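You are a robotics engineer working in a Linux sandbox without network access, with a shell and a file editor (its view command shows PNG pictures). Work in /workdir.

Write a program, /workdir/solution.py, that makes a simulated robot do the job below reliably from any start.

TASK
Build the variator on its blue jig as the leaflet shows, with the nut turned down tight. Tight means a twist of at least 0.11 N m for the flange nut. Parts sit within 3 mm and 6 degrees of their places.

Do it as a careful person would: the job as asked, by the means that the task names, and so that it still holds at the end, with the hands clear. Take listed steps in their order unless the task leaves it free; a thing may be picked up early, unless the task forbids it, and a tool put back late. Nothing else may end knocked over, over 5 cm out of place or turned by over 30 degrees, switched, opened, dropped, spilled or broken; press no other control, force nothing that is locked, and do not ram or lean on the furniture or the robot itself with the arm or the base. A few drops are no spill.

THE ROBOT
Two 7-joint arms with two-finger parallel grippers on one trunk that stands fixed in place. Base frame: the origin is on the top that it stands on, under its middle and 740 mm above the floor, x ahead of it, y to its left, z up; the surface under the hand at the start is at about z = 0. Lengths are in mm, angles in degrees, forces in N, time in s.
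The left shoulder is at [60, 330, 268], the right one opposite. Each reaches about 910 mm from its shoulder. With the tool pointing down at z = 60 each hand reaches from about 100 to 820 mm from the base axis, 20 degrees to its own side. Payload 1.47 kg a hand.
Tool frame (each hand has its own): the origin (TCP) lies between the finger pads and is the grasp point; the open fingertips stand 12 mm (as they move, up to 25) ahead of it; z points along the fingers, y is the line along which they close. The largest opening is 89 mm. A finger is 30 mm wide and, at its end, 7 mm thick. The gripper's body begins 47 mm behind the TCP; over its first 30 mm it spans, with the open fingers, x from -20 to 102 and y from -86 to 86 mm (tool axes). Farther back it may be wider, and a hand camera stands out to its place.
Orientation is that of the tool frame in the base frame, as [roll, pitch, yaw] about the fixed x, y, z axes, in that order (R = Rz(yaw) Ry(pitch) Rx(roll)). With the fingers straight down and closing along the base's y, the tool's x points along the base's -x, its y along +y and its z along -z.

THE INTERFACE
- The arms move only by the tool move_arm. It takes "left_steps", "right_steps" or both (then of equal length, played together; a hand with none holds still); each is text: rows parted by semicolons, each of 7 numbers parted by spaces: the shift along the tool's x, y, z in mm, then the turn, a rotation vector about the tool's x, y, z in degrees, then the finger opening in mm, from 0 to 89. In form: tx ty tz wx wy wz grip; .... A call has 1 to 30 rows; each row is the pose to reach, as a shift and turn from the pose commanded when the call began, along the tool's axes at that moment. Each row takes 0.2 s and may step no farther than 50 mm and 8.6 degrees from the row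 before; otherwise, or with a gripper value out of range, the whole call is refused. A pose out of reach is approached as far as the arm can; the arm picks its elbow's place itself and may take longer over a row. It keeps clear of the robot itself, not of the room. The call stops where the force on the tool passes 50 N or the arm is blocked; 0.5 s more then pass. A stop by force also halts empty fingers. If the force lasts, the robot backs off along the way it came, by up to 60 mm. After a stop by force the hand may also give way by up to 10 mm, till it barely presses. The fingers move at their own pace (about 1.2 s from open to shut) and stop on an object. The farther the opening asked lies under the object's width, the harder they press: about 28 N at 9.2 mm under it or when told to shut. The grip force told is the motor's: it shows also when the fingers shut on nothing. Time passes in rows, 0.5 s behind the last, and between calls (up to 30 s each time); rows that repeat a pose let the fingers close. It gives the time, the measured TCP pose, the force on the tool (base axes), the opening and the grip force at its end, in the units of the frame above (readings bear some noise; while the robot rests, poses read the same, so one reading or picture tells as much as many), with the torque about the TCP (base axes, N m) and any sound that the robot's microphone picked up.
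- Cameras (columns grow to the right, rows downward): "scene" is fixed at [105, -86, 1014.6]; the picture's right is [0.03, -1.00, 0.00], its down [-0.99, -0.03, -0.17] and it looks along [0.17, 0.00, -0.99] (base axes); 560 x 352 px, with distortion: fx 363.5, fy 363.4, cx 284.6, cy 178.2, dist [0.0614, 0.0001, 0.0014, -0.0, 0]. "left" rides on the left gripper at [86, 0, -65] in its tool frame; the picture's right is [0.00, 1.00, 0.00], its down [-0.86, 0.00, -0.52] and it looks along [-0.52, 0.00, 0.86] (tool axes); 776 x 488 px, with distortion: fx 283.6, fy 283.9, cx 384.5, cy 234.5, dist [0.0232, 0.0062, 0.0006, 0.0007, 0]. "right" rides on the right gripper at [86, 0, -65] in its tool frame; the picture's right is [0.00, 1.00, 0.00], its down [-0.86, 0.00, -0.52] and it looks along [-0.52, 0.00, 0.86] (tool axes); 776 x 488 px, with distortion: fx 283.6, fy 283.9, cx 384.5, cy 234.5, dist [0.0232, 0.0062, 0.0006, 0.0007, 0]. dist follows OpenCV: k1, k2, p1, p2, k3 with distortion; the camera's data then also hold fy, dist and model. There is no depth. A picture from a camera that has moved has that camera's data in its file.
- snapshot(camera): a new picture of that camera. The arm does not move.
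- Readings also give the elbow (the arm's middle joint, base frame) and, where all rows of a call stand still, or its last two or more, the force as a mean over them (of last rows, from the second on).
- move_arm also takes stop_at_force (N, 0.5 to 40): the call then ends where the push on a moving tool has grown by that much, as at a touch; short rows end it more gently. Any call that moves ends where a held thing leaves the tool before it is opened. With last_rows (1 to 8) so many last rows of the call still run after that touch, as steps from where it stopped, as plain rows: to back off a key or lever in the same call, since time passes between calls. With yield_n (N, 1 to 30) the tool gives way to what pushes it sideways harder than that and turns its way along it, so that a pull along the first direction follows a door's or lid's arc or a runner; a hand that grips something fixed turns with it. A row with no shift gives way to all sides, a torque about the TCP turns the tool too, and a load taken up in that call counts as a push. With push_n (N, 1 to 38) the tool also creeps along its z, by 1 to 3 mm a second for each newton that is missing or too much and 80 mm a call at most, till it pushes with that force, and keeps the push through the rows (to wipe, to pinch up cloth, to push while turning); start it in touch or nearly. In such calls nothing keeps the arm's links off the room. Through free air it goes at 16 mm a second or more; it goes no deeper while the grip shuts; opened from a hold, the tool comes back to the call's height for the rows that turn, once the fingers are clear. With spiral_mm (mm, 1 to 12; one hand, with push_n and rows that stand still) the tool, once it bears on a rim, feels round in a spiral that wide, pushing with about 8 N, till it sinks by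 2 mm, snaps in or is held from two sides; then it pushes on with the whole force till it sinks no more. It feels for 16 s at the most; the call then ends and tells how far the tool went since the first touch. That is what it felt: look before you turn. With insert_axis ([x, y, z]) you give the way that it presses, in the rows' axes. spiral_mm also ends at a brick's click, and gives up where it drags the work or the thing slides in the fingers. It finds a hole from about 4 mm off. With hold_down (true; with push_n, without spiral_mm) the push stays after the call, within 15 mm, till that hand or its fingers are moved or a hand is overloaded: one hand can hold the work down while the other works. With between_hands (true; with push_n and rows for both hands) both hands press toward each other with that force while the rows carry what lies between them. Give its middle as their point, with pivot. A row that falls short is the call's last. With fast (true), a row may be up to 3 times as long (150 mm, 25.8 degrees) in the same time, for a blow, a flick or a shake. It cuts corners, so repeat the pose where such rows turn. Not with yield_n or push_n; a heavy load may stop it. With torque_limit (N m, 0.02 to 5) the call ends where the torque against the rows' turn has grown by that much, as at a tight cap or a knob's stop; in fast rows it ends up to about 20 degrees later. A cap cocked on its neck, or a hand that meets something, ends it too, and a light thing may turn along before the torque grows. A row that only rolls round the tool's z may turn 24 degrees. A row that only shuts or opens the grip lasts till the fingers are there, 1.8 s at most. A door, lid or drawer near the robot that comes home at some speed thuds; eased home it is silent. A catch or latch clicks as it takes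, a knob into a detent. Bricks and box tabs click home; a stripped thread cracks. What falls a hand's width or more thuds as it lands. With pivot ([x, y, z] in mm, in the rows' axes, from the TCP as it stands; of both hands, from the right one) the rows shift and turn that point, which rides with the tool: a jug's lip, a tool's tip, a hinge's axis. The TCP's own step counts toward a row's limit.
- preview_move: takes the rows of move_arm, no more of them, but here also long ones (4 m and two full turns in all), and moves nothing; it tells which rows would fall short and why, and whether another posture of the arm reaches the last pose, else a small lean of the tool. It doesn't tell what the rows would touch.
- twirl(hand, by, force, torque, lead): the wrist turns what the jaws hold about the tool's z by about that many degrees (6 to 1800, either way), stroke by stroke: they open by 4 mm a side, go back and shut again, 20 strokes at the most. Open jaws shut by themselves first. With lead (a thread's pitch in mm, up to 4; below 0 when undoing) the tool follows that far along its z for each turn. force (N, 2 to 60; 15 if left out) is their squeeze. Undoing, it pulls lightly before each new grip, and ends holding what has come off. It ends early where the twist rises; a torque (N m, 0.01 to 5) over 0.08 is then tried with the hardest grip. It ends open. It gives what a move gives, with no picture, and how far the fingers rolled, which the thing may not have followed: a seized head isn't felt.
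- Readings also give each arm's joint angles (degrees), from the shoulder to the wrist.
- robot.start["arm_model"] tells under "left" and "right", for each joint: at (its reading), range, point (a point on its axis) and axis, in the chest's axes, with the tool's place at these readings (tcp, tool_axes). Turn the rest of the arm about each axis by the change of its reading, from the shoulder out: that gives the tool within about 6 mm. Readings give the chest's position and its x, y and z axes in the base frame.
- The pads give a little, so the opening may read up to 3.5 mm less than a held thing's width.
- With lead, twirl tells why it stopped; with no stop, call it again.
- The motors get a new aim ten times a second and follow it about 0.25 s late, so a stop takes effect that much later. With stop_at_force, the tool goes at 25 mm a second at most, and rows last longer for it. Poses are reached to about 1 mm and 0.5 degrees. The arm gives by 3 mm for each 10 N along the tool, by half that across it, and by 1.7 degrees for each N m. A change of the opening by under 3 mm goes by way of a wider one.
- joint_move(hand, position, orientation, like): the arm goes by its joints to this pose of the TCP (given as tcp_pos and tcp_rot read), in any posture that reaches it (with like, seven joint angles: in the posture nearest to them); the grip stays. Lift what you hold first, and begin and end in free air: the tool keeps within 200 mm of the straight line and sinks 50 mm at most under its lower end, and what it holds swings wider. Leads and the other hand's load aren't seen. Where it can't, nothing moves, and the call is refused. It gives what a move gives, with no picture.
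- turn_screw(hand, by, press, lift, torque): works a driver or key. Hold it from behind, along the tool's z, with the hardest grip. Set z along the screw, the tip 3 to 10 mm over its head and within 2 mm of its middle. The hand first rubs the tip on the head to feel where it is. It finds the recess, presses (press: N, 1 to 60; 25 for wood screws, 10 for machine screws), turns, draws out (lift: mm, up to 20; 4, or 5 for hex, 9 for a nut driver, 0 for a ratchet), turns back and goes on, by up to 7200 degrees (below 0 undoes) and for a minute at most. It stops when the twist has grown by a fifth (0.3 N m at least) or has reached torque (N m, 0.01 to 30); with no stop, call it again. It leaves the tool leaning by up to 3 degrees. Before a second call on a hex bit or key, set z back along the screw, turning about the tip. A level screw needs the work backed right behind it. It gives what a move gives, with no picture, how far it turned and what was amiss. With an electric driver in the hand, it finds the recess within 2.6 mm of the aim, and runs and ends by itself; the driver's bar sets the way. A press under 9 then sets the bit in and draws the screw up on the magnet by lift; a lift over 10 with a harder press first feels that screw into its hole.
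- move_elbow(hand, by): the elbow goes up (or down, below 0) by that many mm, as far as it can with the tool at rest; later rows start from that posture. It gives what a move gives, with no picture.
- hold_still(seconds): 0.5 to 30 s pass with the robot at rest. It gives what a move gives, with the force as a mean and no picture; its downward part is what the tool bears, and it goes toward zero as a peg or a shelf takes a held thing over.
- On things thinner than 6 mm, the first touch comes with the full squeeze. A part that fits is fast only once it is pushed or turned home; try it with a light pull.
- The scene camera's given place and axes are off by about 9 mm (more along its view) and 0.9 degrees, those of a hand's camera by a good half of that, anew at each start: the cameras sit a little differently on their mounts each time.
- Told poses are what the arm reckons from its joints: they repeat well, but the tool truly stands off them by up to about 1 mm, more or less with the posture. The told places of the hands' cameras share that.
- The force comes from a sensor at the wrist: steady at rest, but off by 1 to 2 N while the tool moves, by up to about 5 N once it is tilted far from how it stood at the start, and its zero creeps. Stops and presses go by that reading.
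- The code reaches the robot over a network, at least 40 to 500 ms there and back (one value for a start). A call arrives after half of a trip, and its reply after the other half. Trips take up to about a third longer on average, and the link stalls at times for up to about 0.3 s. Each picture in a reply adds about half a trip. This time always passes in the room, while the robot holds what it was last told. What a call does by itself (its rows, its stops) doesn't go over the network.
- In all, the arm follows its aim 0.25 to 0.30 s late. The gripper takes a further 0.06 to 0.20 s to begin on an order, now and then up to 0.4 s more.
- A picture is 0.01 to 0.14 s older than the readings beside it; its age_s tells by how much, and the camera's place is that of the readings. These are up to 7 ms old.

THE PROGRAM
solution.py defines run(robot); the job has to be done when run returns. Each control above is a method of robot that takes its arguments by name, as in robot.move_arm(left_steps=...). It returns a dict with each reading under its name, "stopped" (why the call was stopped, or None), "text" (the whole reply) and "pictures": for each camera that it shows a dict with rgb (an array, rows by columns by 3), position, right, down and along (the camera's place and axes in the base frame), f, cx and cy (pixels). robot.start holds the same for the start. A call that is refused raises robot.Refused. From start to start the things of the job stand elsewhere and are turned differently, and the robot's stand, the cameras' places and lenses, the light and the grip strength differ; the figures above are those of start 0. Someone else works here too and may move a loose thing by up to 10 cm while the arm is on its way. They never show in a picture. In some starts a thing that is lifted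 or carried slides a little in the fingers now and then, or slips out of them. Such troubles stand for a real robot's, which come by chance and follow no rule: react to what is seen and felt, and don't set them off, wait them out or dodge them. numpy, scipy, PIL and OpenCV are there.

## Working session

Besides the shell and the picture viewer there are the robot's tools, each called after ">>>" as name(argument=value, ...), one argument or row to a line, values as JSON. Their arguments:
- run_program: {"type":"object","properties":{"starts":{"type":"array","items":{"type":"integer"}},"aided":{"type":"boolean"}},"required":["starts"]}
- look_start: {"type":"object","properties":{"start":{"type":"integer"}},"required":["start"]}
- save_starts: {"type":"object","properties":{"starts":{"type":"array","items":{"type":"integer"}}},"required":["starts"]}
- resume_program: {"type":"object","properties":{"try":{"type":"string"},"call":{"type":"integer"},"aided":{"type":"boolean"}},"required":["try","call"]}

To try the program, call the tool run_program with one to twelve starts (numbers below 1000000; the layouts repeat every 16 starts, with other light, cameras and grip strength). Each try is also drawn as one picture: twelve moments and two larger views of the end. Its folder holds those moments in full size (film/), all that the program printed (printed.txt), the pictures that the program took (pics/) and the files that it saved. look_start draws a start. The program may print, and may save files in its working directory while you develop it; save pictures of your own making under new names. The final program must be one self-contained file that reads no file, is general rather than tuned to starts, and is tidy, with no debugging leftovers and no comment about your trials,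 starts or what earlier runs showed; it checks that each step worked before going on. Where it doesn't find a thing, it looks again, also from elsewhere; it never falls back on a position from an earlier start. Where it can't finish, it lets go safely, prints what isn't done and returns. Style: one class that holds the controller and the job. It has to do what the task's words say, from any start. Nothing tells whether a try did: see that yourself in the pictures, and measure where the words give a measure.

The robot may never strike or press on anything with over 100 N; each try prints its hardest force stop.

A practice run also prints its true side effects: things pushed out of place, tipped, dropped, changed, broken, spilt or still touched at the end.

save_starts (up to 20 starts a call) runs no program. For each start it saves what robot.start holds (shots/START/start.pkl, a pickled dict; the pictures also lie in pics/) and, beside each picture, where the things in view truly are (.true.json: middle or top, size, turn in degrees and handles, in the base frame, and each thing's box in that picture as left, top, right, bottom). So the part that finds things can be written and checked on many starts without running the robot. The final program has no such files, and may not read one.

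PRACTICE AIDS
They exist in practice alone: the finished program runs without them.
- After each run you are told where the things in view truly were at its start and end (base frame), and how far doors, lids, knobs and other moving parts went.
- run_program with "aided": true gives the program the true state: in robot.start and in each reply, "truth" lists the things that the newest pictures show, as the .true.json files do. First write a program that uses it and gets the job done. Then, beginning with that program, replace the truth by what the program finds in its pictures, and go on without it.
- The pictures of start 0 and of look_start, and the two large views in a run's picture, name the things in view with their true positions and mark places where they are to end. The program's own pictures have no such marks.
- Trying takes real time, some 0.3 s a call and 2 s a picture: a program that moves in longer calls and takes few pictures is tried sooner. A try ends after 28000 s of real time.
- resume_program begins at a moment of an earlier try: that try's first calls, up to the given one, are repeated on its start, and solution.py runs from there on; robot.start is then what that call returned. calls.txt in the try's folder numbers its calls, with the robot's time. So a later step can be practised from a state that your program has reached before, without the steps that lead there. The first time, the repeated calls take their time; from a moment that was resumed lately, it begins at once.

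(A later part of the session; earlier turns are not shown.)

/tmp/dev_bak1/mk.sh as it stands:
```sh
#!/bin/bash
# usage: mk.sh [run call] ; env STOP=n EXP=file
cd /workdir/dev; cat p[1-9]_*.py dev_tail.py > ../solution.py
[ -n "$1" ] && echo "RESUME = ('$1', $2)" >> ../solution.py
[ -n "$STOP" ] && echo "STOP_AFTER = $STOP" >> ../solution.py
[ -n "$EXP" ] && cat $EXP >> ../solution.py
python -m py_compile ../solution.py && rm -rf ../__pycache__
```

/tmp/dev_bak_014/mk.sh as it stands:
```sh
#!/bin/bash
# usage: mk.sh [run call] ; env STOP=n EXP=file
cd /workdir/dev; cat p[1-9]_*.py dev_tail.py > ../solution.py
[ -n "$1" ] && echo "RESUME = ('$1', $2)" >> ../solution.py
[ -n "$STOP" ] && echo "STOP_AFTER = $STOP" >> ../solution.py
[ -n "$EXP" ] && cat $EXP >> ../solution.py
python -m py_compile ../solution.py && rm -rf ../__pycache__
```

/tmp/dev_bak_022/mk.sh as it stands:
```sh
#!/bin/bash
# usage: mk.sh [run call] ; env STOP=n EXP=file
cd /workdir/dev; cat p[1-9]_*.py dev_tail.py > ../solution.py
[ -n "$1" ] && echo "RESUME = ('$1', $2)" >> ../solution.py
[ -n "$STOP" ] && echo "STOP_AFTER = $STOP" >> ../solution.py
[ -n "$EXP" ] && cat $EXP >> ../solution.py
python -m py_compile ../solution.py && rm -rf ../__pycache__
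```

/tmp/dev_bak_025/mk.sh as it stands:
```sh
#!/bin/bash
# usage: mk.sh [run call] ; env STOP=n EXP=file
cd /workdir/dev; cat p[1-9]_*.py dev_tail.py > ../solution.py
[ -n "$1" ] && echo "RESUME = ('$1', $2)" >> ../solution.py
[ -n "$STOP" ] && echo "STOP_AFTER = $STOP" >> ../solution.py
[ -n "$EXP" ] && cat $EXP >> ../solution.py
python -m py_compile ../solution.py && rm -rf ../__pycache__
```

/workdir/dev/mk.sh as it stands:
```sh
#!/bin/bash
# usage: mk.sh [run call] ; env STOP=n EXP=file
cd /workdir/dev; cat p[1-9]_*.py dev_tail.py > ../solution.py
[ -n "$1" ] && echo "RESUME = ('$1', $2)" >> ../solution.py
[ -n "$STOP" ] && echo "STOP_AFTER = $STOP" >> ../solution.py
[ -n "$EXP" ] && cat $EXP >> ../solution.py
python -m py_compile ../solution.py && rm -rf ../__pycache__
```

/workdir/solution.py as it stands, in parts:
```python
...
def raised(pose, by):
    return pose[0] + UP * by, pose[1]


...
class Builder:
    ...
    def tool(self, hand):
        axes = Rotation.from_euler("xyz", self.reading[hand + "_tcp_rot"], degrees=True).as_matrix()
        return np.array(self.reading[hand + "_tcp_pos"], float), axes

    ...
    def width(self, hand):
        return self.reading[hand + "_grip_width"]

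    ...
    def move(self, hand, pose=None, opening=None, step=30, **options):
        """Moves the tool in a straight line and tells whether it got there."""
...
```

```bash
cd /workdir/dev && sed -n 331,742p p7_builder.py
```

```text
            self.note("PLAN", best.part.kind, goals.__name__, best.hand, best.cost, best.grip.tool[0], bearing(-best.grip.tool[1][:, 0]), np.degrees(np.arcsin(-best.grip.tool[1][2, 0])))  # DEV
        return best

    def reachable(self, hand, grip, goals, enough=3):
        """The first few goals that the hand reaches with a part in this grip: (cost, goal), best first."""
        found = []
        for goal in goals[:16]:
            if len(found) < enough and (goal.base or self.things_gap(placed_spheres(goal.tool, grip.opening)) > 8):
                postures = self.postures(hand, [hovering(goal.tool, 0, grip), goal.tool], grip.opening)
                found += [(goal.cost + cost, goal) for cost, _ in postures[:1]]
        return sorted(found, key=first)

    def free_seats(self, kind):
        base, places = seats(kind)
        base, taken = self.last_fitted(base), [middle(kind, thing.pose) for thing in self.fitted if thing.kind == kind]
        return base, [place for place in places
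                      if all(apart(centre, middle(kind, compose(base.pose, place))) > 12 for centre in taken)]

    def seat_goals(self, grip):
        """The tool poses that bring a part in this grip to a free seat."""
        if not grip.direct:
            return []
        base, places = self.free_seats(grip.kind)
        goals = []
        for place in places:
            tool = compose(raised(compose(base.pose, place), RELEASE.get(grip.kind, 0)), invert(grip.hold))
            goals.append(Record(tool=tool, base=base, place=place, cost=abs(wrap(bearing(tool[1][:, 0]))) / 60))
        return sorted(goals, key=lambda goal: goal.cost)

    def free_spots(self):
        """Some places on bare wood, in easy reach and well away from everything."""
        points = map_points(0, 10).reshape(-1, 3)
        jig = self.fitted[0].pose[0]
        points = points[(apart(points, jig) > 130) & (apart(points, jig) < 260) & (points[:, 0] > 200)]
        bodies = [body for thing in self.known() for body in blocks_of(thing.kind, thing.pose)]
        room = np.min([side_gap(points, body) for body in bodies] + [map_value(self.room.bare, points)], 0)
        worth = np.minimum(room, 70) - apart(points, at_height((320, jig[1] / 2), 0)) / 10
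        spots = []
        for point in points[np.argsort(-worth)]:
            if len(spots) < 3 and all(apart(point, spot) > 70 for spot in spots):
                spots.append(point)
        return spots

    def table_goals(self, grip):
        """The tool poses that set a part in this grip on a free spot, the right way up or, for the nut, halfway there."""
        stances = []
        for lean in (0, 10, -15, 20, -25, 30, -30, -45, -60, -70):
            tool = np.zeros(3), downward(0, lean)
            pose = compose(tool, grip.hold)
            low = min(underside(grip.kind, pose), fingertips(tool, grip.width)[:, 2].min() - 1)
            drop, tilt = underside(grip.kind, pose) - low, tilt_of(grip.kind, pose[1])
            halfway = grip.kind == "nut" and abs(tilt - NUT_ON_SIDE) < 13
            if drop < 7 and (halfway or tilt < {"roller": 22, "nut": 35}.get(grip.kind, 8)):
                stances.append((2 * drop + tilt / 2 + abs(lean) / 10 + (lean / 25) ** 2,
                                at_height(-middle(grip.kind, pose), -low), tool[1]))
        if not stances:
            return []
        cost, offset, axes = min(stances, key=lambda stance: stance[0])
        return [Record(tool=(spot + spin(heading) @ offset, spin(heading) @ axes), base=None, spot=spot, cost=cost + rank + k)
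                for k, heading in enumerate((180, 225, 135, 270, 90)) for rank, spot in enumerate(self.spots)]

    # ------------------------------------------------------------ taking and setting down

    def hover(self, hand, tool, grip=None):
        """Goes to where the camera looks down on a pose that the tool is to reach next."""
        self.park(HANDS[hand == "right"])
        onward = [hovering(tool, 0, grip), tool]
        leads = (60, 30, 0) if abs(tool[1][2, 2]) > 0.95 else (0,)
        return any(self.travel(hand, hovering(tool, ahead, grip), onward) for ahead in leads)

    def sight(self, views, part, span):
        """Measures a loose part anew and tells whether it is there."""
        kind, others = part.kind, neighbours(self.known(part), part.pose[0])
        poses = [centred(kind, middle(kind, part.pose), spin(angle) @ part.pose[1]) for angle in (0, -10, 10)]
        merit, pose = search(views, kind, poses, span, others)
        if kind in ("roller", "guide"):
            stances = resting_poses(kind, middle(kind, pose), [underside(kind, pose)], tumbled=True)
            rival = search(views, kind, stances, 4, others)
            pose = rival[1] if rival[0] > merit + 0.06 else pose
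        turns = SHAPES[kind].period > 0 or abs(pose[1][2, 2]) < 0.9
        level = underside(kind, pose) < 2 or side_gap(pose[0], blocks_of("jig", self.fitted[0].pose)[0]) < 0
        rise = 0 if len(views) == 1 else 0.2 if level else 1.5
        pose = refine(views, kind, pose, [1, 1, rise, 0, 0, 3 * turns], others)
        merit = score(views[-1:], kind, pose, others=others)[0]
        self.note("sight", kind, middle(kind, pose), bearing(pose[1][:, 0]), merit, show=(views[-1], [(kind, pose)], others))  # DEV
        if not is_plausible(views[-1:], kind, pose, merit + 0.1 * (len(views) > 1)):
            return False
        part.pose = pose
        return True

    def forget(self, part):
        """Drops a part from the list of loose ones. Searches pass over a place where that has happened twice."""
        self.loose = [other for other in self.loose if other is not part]
        self.phantoms.append(part)

    def follow(self, plan):
        """Lets the planned grip follow the part's newly measured pose; tells whether it is still much the same."""
        old, kind = plan.grip, plan.part.kind
        plan.grip = min((grip for grip in grips(kind, plan.part.pose) if grip.direct == old.direct), default=None,
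                        key=lambda grip: length(turn_vector(grip.tool[1].T @ old.tool[1]))
                        + length(middle(kind, grip.hold) - middle(kind, old.hold)))
        return (plan.grip is not None and is_alike(plan.grip.tool, old.tool)
                and abs(plan.grip.hold[1][:, 2] @ old.hold[1][:, 2]) > 0.9)

    def approach(self, plan):
        """Brings the open fingers round a part, looking twice on the way."""
        hand, part, views = plan.hand, plan.part, []
        self.move(hand, opening=plan.grip.opening)
        if not self.hover(hand, plan.grip.tool):
            self.failed.append((hand, plan.grip.tool))
            return False
        for span in (7, 2):
            view, tool = self.look(hand), plan.grip.tool
            if is_shown(view, part.kind, part.pose, neighbours(self.known(part), part.pose[0])):
                views.append(view)
                if not self.sight(views, part, span):
                    self.lift(hand)
                    self.forget(part)
                    self.seek(part.kind, part.pose[0], [view])
                    return False
            if not views:
                break
            if not self.follow(plan):
                self.note("REPLAN", part.kind)  # DEV
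                self.lift(hand)
                return False
            tool = plan.grip.tool
            clear = blocks_of(part.kind, part.pose)[0].top - fingertips(tool, 17)[:, 2].min()
            way = [hovering(tool)] * (span == 7) + [raised(aloof(tool), clear + 28)]
            if not all(self.move(hand, pose, stop_at_force=6) for pose in way):
                break
        else:
            if self.move(hand, aloof(tool), stop_at_force=4) and apart(aloof(tool)[0], tool[0]):
                self.move(hand, tool, step=3, stop_at_force=4)
            if length(self.tool(hand)[0] - tool[0]) < 2.2:
                return True
        self.note("BLOCKED", self.tool(hand)[0] - tool[0])  # DEV
        self.failed.append((hand, tool))
        self.lift(hand)
        return False

    def take(self, plan):
        hand, part = plan.hand, plan.part
        if not self.approach(plan):
            return False
        grip = plan.grip
        self.move(hand, opening=grip.width - 12)
        tool = self.tool(hand)
        centre = place_points(invert(tool), middle(part.kind, part.pose)) * [1, 0, 1]
        self.held = Record(kind=part.kind, hand=hand, width=grip.width, opening=grip.opening, direct=grip.direct,
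                           origin=grip.tool, hold=centred(part.kind, centre, grip.hold[1]))
        self.loose = [other for other in self.loose if other is not part]
        if self.is_holding():
            self.lift(hand)
            return True
        self.note("MISSED", self.width(hand))  # DEV
        self.failed.append((hand, grip.tool))
        self.phantoms += [part] * (len(self.failed) > 2)
        self.let_go()
        self.seek(part.kind, part.pose[0])
        return False

    def is_holding(self):
        return abs(self.width(self.held.hand) - self.held.width) < 3

    def has_lost(self):
        return self.held is not None and not self.is_holding()

    def let_go(self, by=8):
        hand, width = self.held.hand, self.held.width
        self.held = None
        self.move(hand, opening=max(width, self.width(hand)) + by)
        self.lift(hand)

    def recover(self):
        """Finds the part that has left the fingers."""
        kind, near = self.held.kind, self.tool(self.held.hand)[0]
        self.note("LOST", kind, near, self.width(self.held.hand))  # DEV
        self.let_go()
        self.phantoms = []
        self.seek(kind, near, maybe_seated=True)

    def carry(self, goals):
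        """Brings the held part over the best of the goals for its grip; gives that goal, or None."""
        hand = self.held.hand
        for _, goal in self.reachable(hand, self.held, goals(self.held), 6):
            if not self.is_holding():
                return None
            if self.hover(hand, goal.tool, self.held):
                return goal if self.is_holding() else None
        return None

    def set_down(self):
        """Sets the held part on a free spot of the table, or else where it was taken."""
        held = self.held
        self.spots = self.free_spots()
        while True:
            goal = self.carry(self.table_goals)
            tool = goal.tool if goal else held.origin
            self.failed += [] if goal else [(held.hand, tool)]
            if not goal and self.is_holding() and not self.hover(held.hand, tool, held):
                tool = at_height(self.aim[held.hand][0], tool[0][2]), self.aim[held.hand][1]
            way = (hovering(tool, 0, held), 6), (raised(tool, 12), 6), (raised(tool, -2), 3)
            all(self.is_holding() and self.move(held.hand, pose, stop_at_force=force) for pose, force in way)
            if not goal or not self.is_holding() or length(self.tool(held.hand)[0] - tool[0]) < 6:
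                break
            self.spots = [spot for spot in self.spots if spot is not goal.spot]
            self.lift(held.hand)
        if not self.is_holding():
            return self.recover()
        pose = compose(self.tool(held.hand), held.hold)
        self.let_go()
        if tilt_of(held.kind, pose[1]) < 40:
            self.loose.append(Record(kind=held.kind, pose=at_rest(held.kind, pose) if goal else pose))
        else:
            self.seek(held.kind, pose[0])

    def shift(self, parts):
        """Moves one of the parts to a free spot; tells whether there was a way to try."""
        if not parts:
            return False
        self.spots = self.free_spots()
        plan = self.plan(parts, self.table_goals)
        if plan and self.take(plan):
            self.set_down()
        return plan is not None

    # ------------------------------------------------------------ fitting

    def measure_hold(self, view):
        """Finds how the held part now sits between the fingers."""
        held, axes = self.held, view.tool[1]
        centre, pose = place_points(view.tool, middle(held.kind, held.hold)), compose(view.tool, held.hold)
        across = unit(np.cross(axes[:, 1], centre - view.camera[0]))
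        steps = np.array([(a, b) for a in np.arange(-6, 6.1, 0.4) for b in (-0.8, -0.4, 0, 0.4, 0.8)])
        shifts = steps @ [across, axes[:, 1]]
        shift = shifts[np.argmax(score([view], held.kind, pose, shifts) - 0.01 * abs(steps[:, 0]))]
        slid = length(shift) > 1.5
        pose = refine([view], held.kind, (pose[0] + shift, pose[1]), [1.5, 0.4, 1.5 if slid else 0.3, 0, 3 * slid, 1],
                      frame=axes, reaches=(2, 1.5))
        merit = score([view], held.kind, pose)[0]
        self.note("hold", middle(held.kind, compose(invert(view.tool), pose)) - middle(held.kind, held.hold), turn_vector(axes.T @ pose[1] @ held.hold[1].T), merit, show=(view, [(held.kind, pose)], ()))  # DEV
        held.hold = compose(invert(view.tool), pose)
        return merit > 0.3

    def measure_fitted(self, view, part):
        """Measures a fitted part anew: it has play on the shaft and turns freely."""
        kind, others = part.kind, [(thing.kind, thing.pose) for thing in self.fitted if thing is not part]
        if self.held:
            others.append((self.held.kind, compose(view.tool, self.held.hold)))
        _, (place, axes) = search([view], kind, [part.pose], 2.5, others)
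        pose = max(((place, spin(angle) @ axes) for angle in np.arange(-12, 12.1, 0.75)),
                   key=lambda pose: score([view], kind, pose, others=others)[0])
        before = part.pose  # DEV
        part.pose = refine([view], kind, pose, [1, 1, 0.5, 0, 0, 1], others, (2, 1.5))
        self.note("base", part.kind, part.pose[0], part.pose[0] - before[0], bearing(part.pose[1][:, 0]), score([view], part.kind, part.pose, others=others)[0], show=(view, [(part.kind, part.pose)], others))  # DEV

    def line_up(self, goal):
        """Measures the held part and its seat in one picture; gives the tool's poses on the way in, if it is held well."""
        held, view = self.held, self.look(self.held.hand)
        if not self.measure_hold(view):
            return []
        hold = held.hold
        if held.kind == "nut" and (apart(middle("nut", hold), UP) > 2 or abs(hold[1][2, 2]) < np.cos(np.radians(3))):
            return []
        if held.kind == "roller":
            hold = ROLLER_HOLD[0] + LEFT * middle("roller", hold)[1], ROLLER_HOLD[1]
        self.measure_fitted(view, goal.base)
        seat = compose(goal.base.pose, goal.place)
        stages = [raised(seat, RELEASE.get(held.kind, 0))]
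        if held.kind == "guide":
            ramp = self.last_fitted("ramp")
            self.measure_fitted(view, ramp)
            notch = min((compose(ramp.pose, place)[0] for place in seats("guide")[1]), key=lambda p: apart(p, seat[0]))
            self.note("notch", (notch - seat[0]) @ seat[1])  # DEV
            aside = seat[1][:, 1] * ((notch - seat[0]) @ seat[1][:, 1])
            rib, notch = (0, 1) if length(aside) > 1 else (0.5, 0.5)
            stages = [(seat[0] + rib * aside + 11 * UP, seat[1]), (seat[0] + notch * aside, seat[1])]
        return [compose(stage, invert(hold)) for stage in stages]

    def press_in(self, tool, firmly):
        """Lowers the held part to a pose, feeling for the way if it lands on an edge; tells whether it got there."""
        hand, kind = self.held.hand, self.held.kind
        on_shaft, allowed = kind not in ("roller", "guide"), 1.5 if kind in ("roller", "nut") else 2.5
        for x, y in [(0, 0)] + ([] if on_shaft else [(0, 0.6), (0, -0.6), (-0.7, 0), (0.7, 0), (0, 1.2), (0, -1.2)]):
            aim = tool[0] + tool[1] @ [x, y, 0], tool[1]
            self.move(hand, (at_height(aim[0], self.aim[hand][0][2] + 3 * bool(x or y)), aim[1]))
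            if not self.is_holding():
                return False
            self.move(hand, raised(aim, -3 * firmly), stop_at_force=8 if on_shaft else 5)
            short = self.tool(hand)[0][2] - tool[0][2]
            self.note("short", kind, x, y, short)  # DEV
            if short < allowed or not self.is_holding():
                break
        if on_shaft and short >= allowed and self.is_holding():
            self.move(hand, push_n=8, spiral_mm=3, insert_axis=(tool[1].T @ -UP).tolist())
            short = self.tool(hand)[0][2] - tool[0][2]
            self.note("SPIRAL", kind, short)  # DEV
        return short < allowed and self.is_holding()

    def tighten(self, hand):
        """Turns the nut down until the twist reaches the asked torque twice running; tells whether it is down and tight."""
        turned, firm = 0, 0
        while firm < 2 and turned < 3 * NUT_TURN:
            stopped = self.read(self.robot.twirl(hand=hand, by=1800, lead=1.25, torque=0.22))
            self.aim[hand] = self.tool(hand)
            self.note("twirl", self.tool(hand)[0], self.reading["fingers rolled"], self.reading["stopped"])  # DEV
            turned += max(100, abs(self.reading["fingers rolled"]))
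            firm = firm + 1 if "torque" in stopped else 0
        return firm == 2 and turned > 0.8 * NUT_TURN

    def is_seated(self, kind, view):
        """Notes a part as fitted if the picture shows it on one of its free seats."""
        base, places = self.free_seats(kind)
        if base.kind == "pulley":
            self.measure_fitted(view, base)
        others, places = [(thing.kind, thing.pose) for thing in self.fitted], [compose(base.pose, place) for place in places]
        poses = [centred(kind, middle(kind, seat), spin(angle) @ seat[1]) for seat in places[:6] for angle in (0, -5, 5)]
        merit, pose = search([view], kind, poses, 2, others)
        off = min(apart(middle(kind, pose), middle(kind, seat)) for seat in places)
        self.note("seated", kind, middle(kind, pose), off, bearing(pose[1][:, 0]), merit, show=(view, [(kind, pose)], others))  # DEV
        least, reach = {"roller": (0.55, 5), "guide": (0.3, 3.5)}.get(kind, (0.45, 3))
        if merit > least and off < reach and has_tone(view, kind, pose, merit):
            self.fitted.append(Record(kind=kind, pose=pose))
            return True
        return False

    def release(self):
        """Lets go of a part on its seat, the nut once it is tight, and looks whether it sits there."""
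        hand, kind = self.held.hand, self.held.kind
        firm = kind != "nut" or self.tighten(hand)
        self.let_go(3 if kind == "roller" else 6)
        if not firm:
            raise RuntimeError("the nut does not turn down tight")
        self.move(hand, hovering(self.aim[hand], 50 * (kind != "roller")), opening=70)
        if not self.is_seated(kind, self.look(hand)):
            self.note("NOT SEATED", kind)  # DEV
            jig = self.fitted[0].pose[0]
            views = self.look_down_at(jig)
            if not any(self.is_seated(kind, view) for view in views):
                self.seek(kind, jig, views)

    def insert(self):
        """Brings the held part to a seat; where it will not go in, it is set down to be taken anew."""
        for _ in range(3):
            goal = self.carry(self.seat_goals)
            stages = goal and self.line_up(goal)
            if not stages:
                break
            if all(self.press_in(tool, tool is stages[-1] and self.held.kind != "roller") for tool in stages):
                return self.release()
            self.note("JAM", self.held.kind)  # DEV
            self.lift(self.held.hand)
        self.set_down() if self.is_holding() else self.recover()

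    # ------------------------------------------------------------ the job

    def in_the_way(self, kind):
        """The loose parts that lie where the pulley will be, or on a part of this kind."""
        jig, wanted = self.fitted[0].pose[0], [part for part in self.loose if part.kind == kind]
        early = STEPS.index(kind) <= STEPS.index("pulley")
        return [part for part in self.loose if part.kind != kind and (
            (early and part.kind != "pulley" and apart(middle(part.kind, part.pose), jig) < 62 + SHAPES[part.kind].radius)
            or any(side_gap(middle(part.kind, part.pose), blocks_of(kind, other.pose)[0]) < 2 for other in wanted))]

    def beside(self, parts):
        """The other loose parts that lie near these."""
        return [other for other in self.loose if other.kind != parts[0].kind
                and any(apart(other.pose[0], part.pose[0]) < 45 + SHAPES[other.kind].radius for part in parts)]

    def fit(self, kind):
        """Fits one part of a kind, clearing the way for it or turning it first where that is needed."""
        self.failed, self.phantoms, self.leeway, count = [], [], 0, len(self.fitted)
        for _ in range(20):
            if len(self.fitted) > count:
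                return
            parts = [part for part in self.loose if part.kind == kind]
            if not parts:
                if not self.seek(kind):
                    if not self.phantoms:
                        raise RuntimeError(f"no {kind} is found")
                    self.failed, self.phantoms = [], []
            elif not self.shift(self.in_the_way(kind)):
                plan = self.plan(parts, self.seat_goals)
                if plan:
                    if self.take(plan):
                        self.insert()
                elif not (self.shift(parts) or self.shift(self.beside(parts))):
                    self.note("OUT OF REACH", kind)  # DEV
                    for part in parts if self.leeway else ():
                        self.forget(part)
                    self.leeway = 3
        raise RuntimeError(f"the {kind} does not get to its place")

    def build(self):
        try:
            self.survey()
            for kind in STEPS[len(self.fitted) - 1:]:
                self.checkpoint()  # DEV
                self.fit(kind)
            self.checkpoint()  # DEV
            print("The variator is built and its nut is tight.")
        except (RuntimeError, self.robot.Refused) as error:
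            print(f"Stopped: {error}. Not done: {', '.join(STEPS[len(self.fitted[1:]):])}.")
            if self.held:
                self.set_down()
        for hand in HANDS:
            self.park(hand)


def run(robot):
    Builder(robot).build()
```

```bash
cd /workdir/dev && cat dev_tail.py ed.py pick.py; ls; ls /workdir /workdir/tries 2>/dev/null | tail -40; df -h /workdir | tail -1
```

```text
# ================= development layer
import pickle, os, traceback, time
np.set_printoptions(suppress=True, precision=2, linewidth=220)
RESUME = None
STOP_AFTER = 99
class Counter:
    def __init__(s, robot, n=0): s.r, s.n, s.start, s.Refused = robot, n, robot.start, robot.Refused
    def __getattr__(s, name):
        f = getattr(s.r, name)
        def g(**k):
            r = f(**k); s.last = r; s.n += 1
            return r
        return g
def _fmt(a):
    if isinstance(a, (float, np.floating)): return '%.2f' % a
    if isinstance(a, np.ndarray): return '[' + ' '.join(('%.2f' if len(a) < 7 else '%.0f') % x for x in a.ravel()) + ']'
    return str(a).replace('\n', ' | ')
def _crop(view, items, others, n=360):
    kind, pose = items[0]; c = middle(kind, pose); half = max(24, SHAPES[kind].radius * 1.35)
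    u0, v0 = project(view, c); s = n / 2 / (half * view.focal[0] / max(30, (c - view.camera[0]) @ view.camera[1][:, 2]))
    rgb = (view.tones * np.float32(0.001)) ** 2
    im = cv2.warpAffine(rgb, np.array([[s, 0, n / 2 - s * u0], [0, s, n / 2 - s * v0]]), (n, n), flags=cv2.INTER_CUBIC)
    im = (np.clip(im / np.percentile(rgb, 99.7), 0, 1) ** 0.7 * 255).astype(np.uint8).copy()
    for kind, pose in items:
        for u, v in project(view, place_points(pose, visible_edges(view, kind, pose, others)[0])).reshape(-1, 2):
            cv2.circle(im, (int((s * (u - u0) + n / 2) * 16), int((s * (v - v0) + n / 2) * 16)), 14, (255, 0, 0), -1, cv2.LINE_AA, 4)
    return im
def note(self, *a, show=None):
    line = '%d %.0fs ' % (self.robot.n, self.reading['t']) + ' '.join(_fmt(x) for x in a)
    with open('log.txt', 'a') as f: f.write(line + '\n')
    if a[0].isupper() and a[0] != 'PLAN': print(line[:160])
    if show:
        im = _crop(*show); cv2.putText(im, '%d %s' % (show[0].n, a[0]), (4, 16), 0, 0.55, (0, 255, 0), 1, cv2.LINE_AA)
        os.makedirs('crops', exist_ok=True); self.shown = getattr(self, 'shown', 0) + 1
        cv2.imwrite('c_%04d_%03d_%s.jpg' % (self.robot.n, self.shown, a[0].replace(' ', '_')), im[:, :, ::-1])
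def checkpoint(self):
    state = {k: v for k, v in self.__dict__.items() if k not in ('robot', 'reading')}
    if 'bare' in self.room.__dict__: self.room.bare = self.room.bare.astype(np.float16)
    pickle.dump(state, open('state_%d.pk' % self.robot.n, 'wb'))
    self.note('checkpoint', len(self.fitted) - 1)
    if len(self.fitted) - 1 >= STOP_AFTER: raise SystemExit
_look = Builder.look
def look(self, hand):
    view = _look(self, hand); view.n = self.robot.n; r = self.robot.last
    pickle.dump(dict(picture={k: (cv2.imencode('.png', v)[1] if k == 'rgb' else v) for k, v in r['pictures'][hand].items()}, hand=hand, tool=view.tool, opening=view.opening, camera=view.camera,
                     truth=r.get('truth'), fitted=self.fitted, loose=self.loose, held=self.held), open('v_%04d.pk' % view.n, 'wb'))
    return view
Builder.note, Builder.checkpoint, Builder.look = note, checkpoint, look
def run(robot):
    b = Builder(Counter(robot)) if not RESUME else Builder.__new__(Builder)
    if RESUME:
        b.__dict__.update(pickle.load(open('/workdir/runs/%s/state_%d.pk' % RESUME[:2], 'rb'))); b.robot = Counter(robot, RESUME[-1]); b.reading = robot.start; Builder.survey = lambda self: None
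        b.leeway = 0; b.__dict__.setdefault('trail', {h: [] for h in HANDS})
        if len(RESUME) > 2: b.aim = {h: b.tool(h) for h in HANDS}; b.opening = {h: b.width(h) for h in HANDS}; b.parked = set()
    try: EXPERIMENT(b) if 'EXPERIMENT' in globals() else b.build()
    except SystemExit: pass
    except Exception: print(traceback.format_exc()[-700:])
    import resource
    print('fitted', len(b.fitted) - 1, 't', b.reading['t'], 'calls', b.robot.n, 'MB', resource.getrusage(0).ru_maxrss // 1024)
def sub(f,a,b):
    s=open(f).read(); assert s.count(a)==1,(f,a,s.count(a)); open(f,'w').write(s.replace(a,b))
def between(f,a,b,new):
    s=open(f).read(); i=s.index(a); j=s.index(b,i); open(f,'w').write(s[:i]+new+s[j:])
f='p7_builder.py'
import sys,glob,cv2
from geo import grid
fs=[]
for a in sys.argv[1:]:
    r,n,*k=a.split(':'); fs+=[f for f in sorted(glob.glob('/workdir/runs/%s/c_%04d_*'%(r,int(n)))) if not k or k[0] in f]
ims=[cv2.imread(f) for f in fs]
if len(ims)>8: ims=[cv2.resize(i,(270,270),interpolation=cv2.INTER_AREA) for i in ims]
cv2.imwrite('a.png',grid(ims,4 if len(ims)<=8 else 5))
a.png
b.png
ba.py
base.py
c.png
c1.py
cal003.pk
caldata0.pk
caldata1.pk
cen.py
census0.pk
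census1.pk
census10.pk
census11.pk
census12.pk
census13.pk
census14.pk
census15.pk
census2.pk
census3.pk
census4.pk
census5.pk
census6.pk
census7.pk
census8.pk
census9.pk
crops.py
det0.pk
det1.pk
dev_tail.py
dry.py
dry.sh
e1.py
e2.py
e3.py
e4.py
e5.py
ed.py
fake.py
geo.py
jm.py
kin.py
lib.py
m1.py
m2.py
m3.py
m4.py
meas.py
mk.sh
mounts.pk
o0.txt
o1.txt
ov.py
p1_geometry.py
p2_shapes.py
p3_vision.py
p4_arm.py
p5_map.py
p6_grips.py
p7_builder.py
pick.py
prof
scenes0.png
scenes1.png
stats.py
t1.py
t10.py
t11.py
t12.py
t13.py
t14.py
t15.py
t16.py
t17.py
t18.py
t19.py
t2.py
t20.py
t21.py
t22.py
t23.py
t24.py
t25.py
t26.py
t27.py
t28.py
t29.py
t3.py
t30.py
t31.py
t32.py
t33.py
t34.py
t35.py
t36.py
t37.py
t38.py
t39.py
t4.py
t40.py
t41.py
t42.py
t43.py
t44.py
t45.py
t46.py
t47.py
t5.py
t6.py
t7.py
t8.py
t9.py
tones.pk
vw.py
x1.py
x2.py
/workdir:
dev
pics
runs
shots
solution.py
start0
/dev/vda        252G  8.5G   73G  11% /
```

```bash
cd /workdir/dev && ls /workdir/runs | grep 027; cat /workdir/runs/027*48*/printed.txt | tail -40; cat t47.py; cat x1.py x2.py; cat dry.sh; cat t46.py
```

```text
027_start33
027_start37
027_start44
027_start46
027_start48
027_start50
027_start51
027_start56
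216 424s SEEK roller 1 [365.52 -225.08 9.00] [0.89 0.45 0.00] 0.66 [365.52 -225.08 9.00] [0.89 0.45 0.00] 0.66
316 604s REPLAN guide
346 659s OUT OF REACH guide
346 659s OUT OF REACH guide
370 711s SEEK guide 8 [421.54 -216.33 9.00] [0.00 0.00 1.00] 0.55 [423.46 -217.52 6.00] [0.86 -0.51 0.00] 0.57
370 711s OUT OF REACH guide
394 769s SEEK guide 8 [349.43 -103.72 16.00] [0.00 0.00 1.00] 0.31 [349.20 -101.95 13.00] [0.02 -1.00 0.00] 0.44
394 769s OUT OF REACH guide
419 828s SEEK guide 8 [351.18 -100.42 16.00] [0.00 0.00 1.00] 0.33 [340.13 -177.93 13.00] [-0.01 -1.00 0.00] 0.41
429 855s MISSED 15.60
432 860s SEEK washer 0
437 867s SEEK washer 2 [390.09 -147.85 2.30] [0.00 0.00 1.00] 0.87 [390.09 -147.85 2.30] [0.00 0.00 1.00] 0.87
459 913s OUT OF REACH guide
483 964s SEEK guide 8 [349.58 -103.88 13.00] [-0.19 -0.98 0.00] 0.40
483 964s OUT OF REACH guide
508 1023s SEEK guide 8 [324.02 -209.24 16.00] [0.00 0.00 1.00] 0.31 [436.65 -397.94 14.00] [-1.00 0.01 0.00] 0.38
508 1023s OUT OF REACH guide
532 1081s SEEK guide 8 [435.33 -398.02 17.00] [0.00 0.00 1.00] 0.36 [437.23 -398.25 14.00] [-1.00 0.00 0.00] 0.43
532 1081s OUT OF REACH guide
556 1139s SEEK guide 8 [340.24 -183.13 13.00] [-0.14 -0.99 0.00] 0.37
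556 1139s OUT OF REACH guide
581 1197s SEEK guide 8 [249.24 -398.15 6.00] [1.00 -0.00 0.00] 0.31
581 1197s OUT OF REACH guide
Stopped: the guide does not get to its place. Not done: guide, washer, nut.
fitted 12 t 1206.4 calls 583 MB 307
from vw import *
Builder.note=lambda s,*a,**k:None
r,jig,L=pickle.load(open('census0.pk','rb'))
r.jamb=jig.pose[0][0]-130
b=Builder(Record(start=pickle.load(open(f'/workdir/shots/0/start.pkl','rb')))); b.room,b.fitted=r,[jig]
for kind in ('guide','bush'):
  pose=resting_poses(kind,np.array([423,-216,0.]),tumbled=True)[-3]; b.loose=[Record(kind=kind,pose=pose)]; b.spots=b.free_spots()
  print(kind,tilt_of(kind,pose[1]))
  for g in grips(kind,pose):
    if abs(g.hold[1][1,2])<.05 and g.cost<30:
      best=[]
      for lean in (0, 10, -15, 20, -25, 30, -30, -45, -60, -70):
        tool = np.zeros(3), downward(0, lean); p=compose(tool,g.hold); low = min(underside(kind, p), fingertips(tool, g.width)[:, 2].min() - 1)
        best.append((round(tilt_of(kind,p[1])),lean,round(underside(kind,p)-low,1)))
      if min(best)[0]<12 and bearing(g.tool[1][:,0])>0: print('lean %.0f'%np.degrees(np.arcsin(-g.tool[1][2,0])),middle(kind,g.hold),min(best),len(b.table_goals(g)),'gap %.0f'%b.room_gap(placed_spheres(g.tool,g.opening)), 'low %.0f'%(placed_spheres(g.tool,g.opening)@[0,0,1,-1]).min())
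  p=b.plan(b.loose,b.table_goals); print(p and p.cost)
def EXPERIMENT(b):
    hand='right'
    def tail(r): return ' | '.join(l for l in r['text'].split('\n') if not l.startswith(('left_','right_','chest')))
    for i in range(4):
        r=b.reading=b.robot.twirl(hand=hand,by=1800,lead=1.25,torque=0.3)
        print(b.tool(hand)[0],r['right_tcp_rot'],b.width(hand),r['stopped'],[k for k in r if not k.startswith(('left_','right_'))],tail(r))
        print([ (t['centre'],t['yaw'],t['foot_top_z']) for t in b.robot.snapshot(camera=hand)['truth'] if 'flange' in t['name']])
import re
def EXPERIMENT(b):
    b.park('left'); C=np.array([60.,-330,0]); b.move('right',opening=28)
    for out in (-30,):
      u=spin(out)[:,0]
      for lean in (20,30,38,-45,-60,-70,-80,-88):
        axes=downward(out+(180 if lean>0 else 0),lean)
        corner=np.array([15*np.sign(lean),0,tip_depth(19)])
        if not b.travel('right',(C+u*150+UP*100-axes@corner,axes)): print(lean,'no way'); continue
        res=[]
        for z in (3.5,20,40,70):
            pts=[C+u*150+UP*z]+[C+u*r+UP*z for r in np.arange(128,70,-2)]
            r=b.robot.r.preview_move(right_steps='; '.join('%.1f %.1f %.1f 0 0 0 28'%tuple((p-axes@corner-b.aim['right'][0])@axes) for p in pts))
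            m=re.search(r'\(row (\d+): ([^;]*); short by ([\d.]+)',r['text'])
            res.append((z,132-2*int(m[1])+float(m[3]),m[2][-12:]) if m else (z,r['text'][:20]))
        print(out,lean,res)
export OMP_NUM_THREADS=1; python dry.py 0 2 4 6 8 10 12 14 > o0.txt 2>&1 & python dry.py 1 3 5 7 9 11 13 15 > o1.txt 2>&1; wait; cat o0.txt o1.txt | sed 's/The variator is built and its nut is tight./ok/' | tr -s ' ' | tr '\n' ';' | sed -E 's/;([0-9]+ (ok|Stop))/\n\1/g'
from vw import *
import re
out=[]
for run in sorted(glob.glob('/workdir/runs/02[67]_*')):
    L=[l for l in open(run+'/log.txt')]; prev=None
    for i,l in enumerate(L):
        if ' sight guide' in l:
            kind='guide'; n=int(l.split()[0]); c=np.array(re.findall(r'\[([^\]]*)\]',l)[0].split(),float)
            v=vload(run+'/v_%04d.pk'%n); firstlook=' jm ' in L[i-1]; views=[v] if firstlook else [prev,v]; prev=v
            ts=[t for t in tru(v,kind) if apart(t['centre'],c)<8]
            if ts and ts[0]['tilt']<5:
                c=np.array([c[0],c[1],9]); P=resting_poses(kind,c,(0,),True)
                a=search(views,kind,[centred(kind,c,spin(ts[0]['yaw']))],3); b=search(views,kind,P[24:],4)
                na,nb=[sum(support(w,kind,p[1])[1] for w in views) for p in (a,b)]
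                out.append([firstlook,a[0],b[0],a[0]-b[0],a[0]*na**.5/(b[0]*nb**.5),a[0]*na/(b[0]*nb)])
out=np.array(out)
for k in (1,0): print(k,np.percentile(out[out[:,0]==k][:,1:],[0,5,50,95,100],axis=0).T)
v=vload('/workdir/runs/026_start37/v_0334.pk'); c=np.array([150,-125,6.]); P=resting_poses(kind,c,(0,),True)
a=search([v],kind,P[:24],6); b=search([v],kind,P[24:],6); na,nb=[support(v,kind,p[1])[1] for p in (a,b)]; print(a[0],b[0],na,nb)
```

```bash
cd /workdir/runs && for r in 02[67]_*; do echo "== $r"; awk '/sight washer/{c++; if(c%2==0){p=3; print; next}} p>0{print; p--}' $r/log.txt | cut -c1-130 | grep -v "sight" | sed -n '2,3p;5,6p' ; done 2>&1 | head -70
```

```text
== 026_start33
448 716s mv left [186.11 31.30 26.34] [0.19 0.50 -0.04] [0.00 0.50 -0.20] 37.20 
449 718s mv left [186.11 31.30 26.34] [0.19 0.50 0.06] [0.00 0.50 -0.10] 27.60 
== 026_start36
358 607s mv right [130.17 109.84 26.09] [0.03 -0.04 0.01] [1.00 -0.20 0.60] 37.40 
359 608s mv right [130.17 109.84 26.09] [0.03 -0.24 0.01] [0.60 -0.60 0.90] 28.10 
== 026_start37
347 662s mv left [132.39 -143.48 36.60] [-0.19 -0.42 -0.00] [-0.40 -0.80 0.80] 37.20 stopped in row 2 (left hand): the force on th
347 662s BLOCKED [-0.19 -0.42 10.22]
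357 678s mv left [132.22 -143.85 36.60] [-0.42 0.05 -0.00] [-0.30 -0.60 0.40] 37.50 stopped in row 2 (left hand): the force on the
357 678s BLOCKED [-0.42 0.05 10.00]
== 026_start42
328 508s mv right [337.70 -153.62 26.05] [-0.10 -0.08 -0.15] [0.30 1.10 -0.30] 36.40 
329 509s mv right [337.70 -153.62 26.05] [-0.40 -0.28 -0.55] [-0.20 0.90 -0.50] 27.20 
== 026_start43
329 587s mv left [490.85 -17.78 25.73] [-0.05 -0.12 -0.03] [-0.30 0.60 -0.30] 36.70 
330 589s mv left [490.85 -17.78 25.73] [-0.05 -0.12 -0.23] [0.00 0.60 0.20] 27.50 
== 026_start44
== 026_start45
377 650s mv right [269.66 132.77 26.23] [0.14 0.13 0.27] [-0.20 -0.20 0.10] 37.00 
378 652s mv right [269.66 132.77 26.23] [0.14 0.13 0.17] [-0.10 -0.40 0.40] 28.10 
== 026_start46
424 791s mv right [397.39 -63.44 26.06] [-0.09 -0.16 0.04] [-0.50 -0.40 0.40] 36.70 
425 793s mv right [397.39 -63.44 26.06] [0.01 0.14 2.34] [-0.60 -0.60 0.60] 15.70 stopped in row 1 (right hand): the held thing le
440 820s mv right [400.27 -68.46 26.05] [-0.27 0.26 -0.25] [-0.40 -0.60 0.60] 36.70 
441 822s mv right [400.27 -68.46 26.05] [0.13 0.16 2.15] [-0.70 -0.40 0.40] 15.70 stopped in row 1 (right hand): the held thing le
== 027_start33
510 783s mv left [186.05 31.81 25.94] [-0.15 -0.21 -0.04] [-0.30 0.90 -0.50] 37.70 
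511 784s mv left [186.05 31.81 25.94] [-0.25 -0.11 -0.14] [-0.40 0.70 -0.70] 28.00 
== 027_start37
385 707s mv left [132.18 -143.45 25.97] [-0.28 0.35 -0.07] [-0.10 -0.90 -0.40] 37.20 
386 708s mv left [132.18 -143.45 25.97] [-0.28 0.15 0.03] [-0.10 -0.80 -0.30] 27.30 
== 027_start44
407 641s mv right [312.01 -224.92 26.23] [-0.31 0.02 0.27] [0.10 -0.20 0.00] 36.30 
408 643s mv right [312.01 -224.92 26.23] [-0.31 0.02 0.37] [0.20 -0.40 0.40] 27.60 
== 027_start46
410 754s mv right [398.39 -62.87 25.85] [0.01 -0.23 -0.15] [-0.50 -0.30 0.30] 36.70 
411 756s mv right [398.39 -62.87 25.85] [-0.39 -0.23 -0.35] [-0.60 -0.30 0.50] 28.00 
== 027_start48
428 853s mv right [391.19 -154.21 26.07] [-0.49 0.11 0.33] [-0.50 -0.70 0.70] 36.50 
429 855s mv right [391.19 -154.21 26.07] [0.21 0.61 2.63] [-0.60 -1.00 1.40] 15.60 stopped in row 1 (right hand): the held thing l
445 887s mv right [389.99 -148.11 25.63] [-0.39 -0.19 -0.33] [-0.30 -0.40 0.80] 37.60 
446 888s mv right [389.99 -148.11 25.63] [-0.29 -0.09 0.17] [-0.10 -0.40 1.30] 27.60 
== 027_start50
404 692s mv right [414.01 -201.80 120.50] [-0.81 -0.20 0.10] [0.10 -0.10 -0.50] 37.60 
404 692s SEEK washer 1 [478.51 -221.95 2.30] [0.00 0.00 1.00] 0.88 [478.55 -221.95 2.30] [0.00 0.00 1.00] 0.88
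412 707s mv right [478.56 -221.27 26.55] [-0.46 -0.13 -0.35] [0.10 -0.20 0.00] 37.60 
413 709s mv right [478.56 -221.27 26.55] [-0.46 -0.23 -0.15] [0.30 -0.10 0.30] 27.50 
== 027_start51
440 687s mv right [387.44 -119.54 26.12] [0.06 0.14 0.08] [-0.20 0.50 -0.30] 36.30 
441 689s mv right [387.44 -119.54 26.12] [-0.14 0.04 -0.02] [-0.50 0.60 -0.10] 27.30 
== 027_start56
381 677s mv right [172.58 -45.53 26.10] [0.12 -0.07 -0.00] [0.00 -0.40 0.30] 36.50 
382 678s mv right [172.58 -45.53 26.10] [0.22 -0.17 0.10] [0.00 -0.40 0.60] 27.30 
```

```bash
cd /workdir/dev && ls ../runs/026_start46/state_* ../runs/027_start48/state_* | tr '\n' ' '; sed -n '424,427p' ../runs/026_start46/calls.txt | cut -c1-200
cat > x3.py <<'E'
def EXPERIMENT(b):
    h='right'; t=b.aim[h]
    for dz in (0,-0.5,-1,-1.5,-2,-2.5):
        b.move(h,raised(t,dz),opening=37); print(dz,b.tool(h)[0],b.reading['right_wrist_force'])
    for dz in (0,-0.5,-1,-1.5,0,-0.5,-1,-1.5):
        b.move(h,raised(t,dz),opening=37); b.move(h,opening=16); print('close',dz,b.tool(h)[0],b.reading['right_wrist_force'],b.width(h),b.reading['stopped'])
        print([ (x['centre'],x.get('tilt')) for x in b.robot.snapshot(camera=h)['truth'] if 'washer' in x['name']])
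        b.move(h,opening=37)
E
EXP=x3.py ./mk.sh 026_start46 $(ls ../runs/026_start46/state_* | sed 's/.*state_//;s/.pk//' | sort -n | awk '$1<=424' | tail -1),424; tail -12 ../solution.py | head -4
```

```text
../runs/026_start46/state_103.pk ../runs/026_start46/state_143.pk ../runs/026_start46/state_165.pk ../runs/026_start46/state_187.pk ../runs/026_start46/state_209.pk ../runs/026_start46/state_230.pk ../runs/026_start46/state_256.pk ../runs/026_start46/state_276.pk ../runs/026_start46/state_299.pk ../runs/026_start46/state_321.pk ../runs/026_start46/state_350.pk ../runs/026_start46/state_40.pk ../runs/026_start46/state_416.pk ../runs/026_start46/state_468.pk ../runs/026_start46/state_491.pk ../runs/026_start46/state_83.pk ../runs/027_start48/state_109.pk ../runs/027_start48/state_131.pk ../runs/027_start48/state_155.pk ../runs/027_start48/state_181.pk ../runs/027_start48/state_208.pk ../runs/027_start48/state_240.pk ../runs/027_start48/state_262.pk ../runs/027_start48/state_288.pk ../runs/027_start48/state_312.pk ../runs/027_start48/state_346.pk ../runs/027_start48/state_39.pk ../runs/027_start48/state_64.pk ../runs/027_start48/state_86.pk 424 790.6 s move_arm
425 792.6 s move_arm
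426 794.1 s move_arm
427 795.6 s move_arm
    except Exception: print(traceback.format_exc()[-700:])
    import resource
    print('fitted', len(b.fitted) - 1, 't', b.reading['t'], 'calls', b.robot.n, 'MB', resource.getrusage(0).ru_maxrss // 1024)
RESUME = ('026_start46', 416,424)
```

>>> resume_program(
  try="026_start46",
  call=424,
  aided=true,
)

```text
start 46: the program ran to its end; ended at 838 s after 38 calls; force stops 0; side effects: none; picture: runs/028_start46/film.png
truly, at the start (base frame, mm): spacer ring middle [283.0, -203.0, 3.0], turned 119.0 degrees; pulley bush middle [327.0, 106.0, 20.0], turned 30.0 degrees; pulley half middle [122.0, 167.0, 17.0], turned 4.0 degrees; ramp plate middle [409.0, 260.0, 11.0], turned 97.0 degrees; roller weight middle [324.0, -26.0, 17.0], turned -43.0 degrees; roller weight middle [196.0, -294.0, 9.0], turned 129.0 degrees; roller weight middle [250.0, 64.0, 9.0], turned -168.0 degrees; roller weight middle [509.0, -313.0, 9.0], turned 38.0 degrees; roller weight middle [331.0, -345.0, 9.0], turned -114.0 degrees; roller weight middle [353.0, 57.0, 9.0], turned 98.0 degrees; slide guide middle [223.0, 17.0, 9.0], turned 18.0 degrees; slide guide middle [393.0, 6.0, 9.0], turned -32.0 degrees; slide guide middle [365.0, -394.0, 9.0], turned 14.0 degrees; thick washer middle [398.0, -61.0, 2.0], turned 154.0 degrees; flange nut middle [469.0, 29.0, 7.0], turned -71.0 degrees; grooved batten middle [340.0, -280.0, 7.0], turned -90.0 degrees
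truly, at the end (base frame, mm): spacer ring middle [300.0, -45.0, 19.0], turned 152.0 degrees; pulley bush middle [301.0, -45.0, 42.0], turned 57.0 degrees; pulley half middle [301.0, -45.0, 39.0], turned -85.0 degrees; ramp plate middle [300.0, -44.0, 54.0], turned 35.0 degrees; roller weight middle [299.0, -19.0, 37.0], turned -85.0 degrees; roller weight middle [303.0, -71.0, 37.0], turned 94.0 degrees; roller weight middle [323.0, -30.0, 37.0], turned 34.0 degrees; roller weight middle [278.0, -34.0, 37.0], turned 154.0 degrees; roller weight middle [324.0, -56.0, 37.0], turned 153.0 degrees; slide guide middle [317.0, -11.0, 49.0], turned 65.0 degrees; slide guide middle [323.0, -76.0, 49.0], turned -55.0 degrees; slide guide middle [264.0, -48.0, 49.0], turned -173.0 degrees; thick washer middle [400.0, -61.0, 2.0], turned 161.0 degrees; flange nut middle [469.0, 29.0, 7.0], turned -71.0 degrees; grooved batten middle [340.0, -280.0, 7.0], turned -90.0 degrees; variator leaflet middle [639.0, -45.0, 133.0], turned -90.0 degrees
0 [397.3 -63.7  26. ] [-0.3, -0.5, 0.3]
-0.5 [397.3 -63.7  26. ] [-0.4, -0.5, 0.2]
-1 [397.3 -63.5  24.8] [-0.2, -0.4, 0.5]
-1.5 [397.3 -63.5  24.9] [-0.1, -0.5, 0.4]
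-2 [397.3 -63.5  23.7] [-0.2, -0.5, 0.2]
-2.5 [397.3 -63.5  23.8] [-0.2, -0.4, 0.2]
close 0 [398.2 -63.   28.4] [-0.7, -0.6, 0.9] 15.7 stopped in row 1 (right hand): the held thing left the tool; the commanded pose is now the measured one
[([402.0, -66.0, 2.0], 0)]
close -0.5 [398.3 -62.7  28.4] [-0.5, -0.1, 2.8] 15.7 None
[([401.0, -63.0, 2.0], 0)]
close -1 [398.9 -63.5  28.3] [-0.3, -1.0, 7.6] 16.0 None
[([401.0, -62.0, 2.0], 0)]
close -1.5 [395.6 -61.3  23.7] [-2.4, 1.0, 6.4] 27.7 None
[([399.0, -58.0, 2.0], 0)]
close 0 [397.7 -66.4  23.9] [0.4, 0.0, 2.5] 27.2 None
[([401.0, -63.0, 2.0], 0)]
close -0.5 [397.6 -64.   25.5] [-0.2, -0.7, 0.4] 26.9 None
[([400.0, -61.0, 2.0], 0)]
close -1 [397.4 -63.9  24.5] [-0.4, -0.7, 0.1] 26.9 None
[([400.0, -61.0, 2.0], 0)]
close -1.5 [397.4 -63.9  24.5] [-0.4, -0.7, 0.1] 26.9 None
[([400.0, -61.0, 2.0], 0)]
fitted 13 t 837.8 calls 462 MB 100
```

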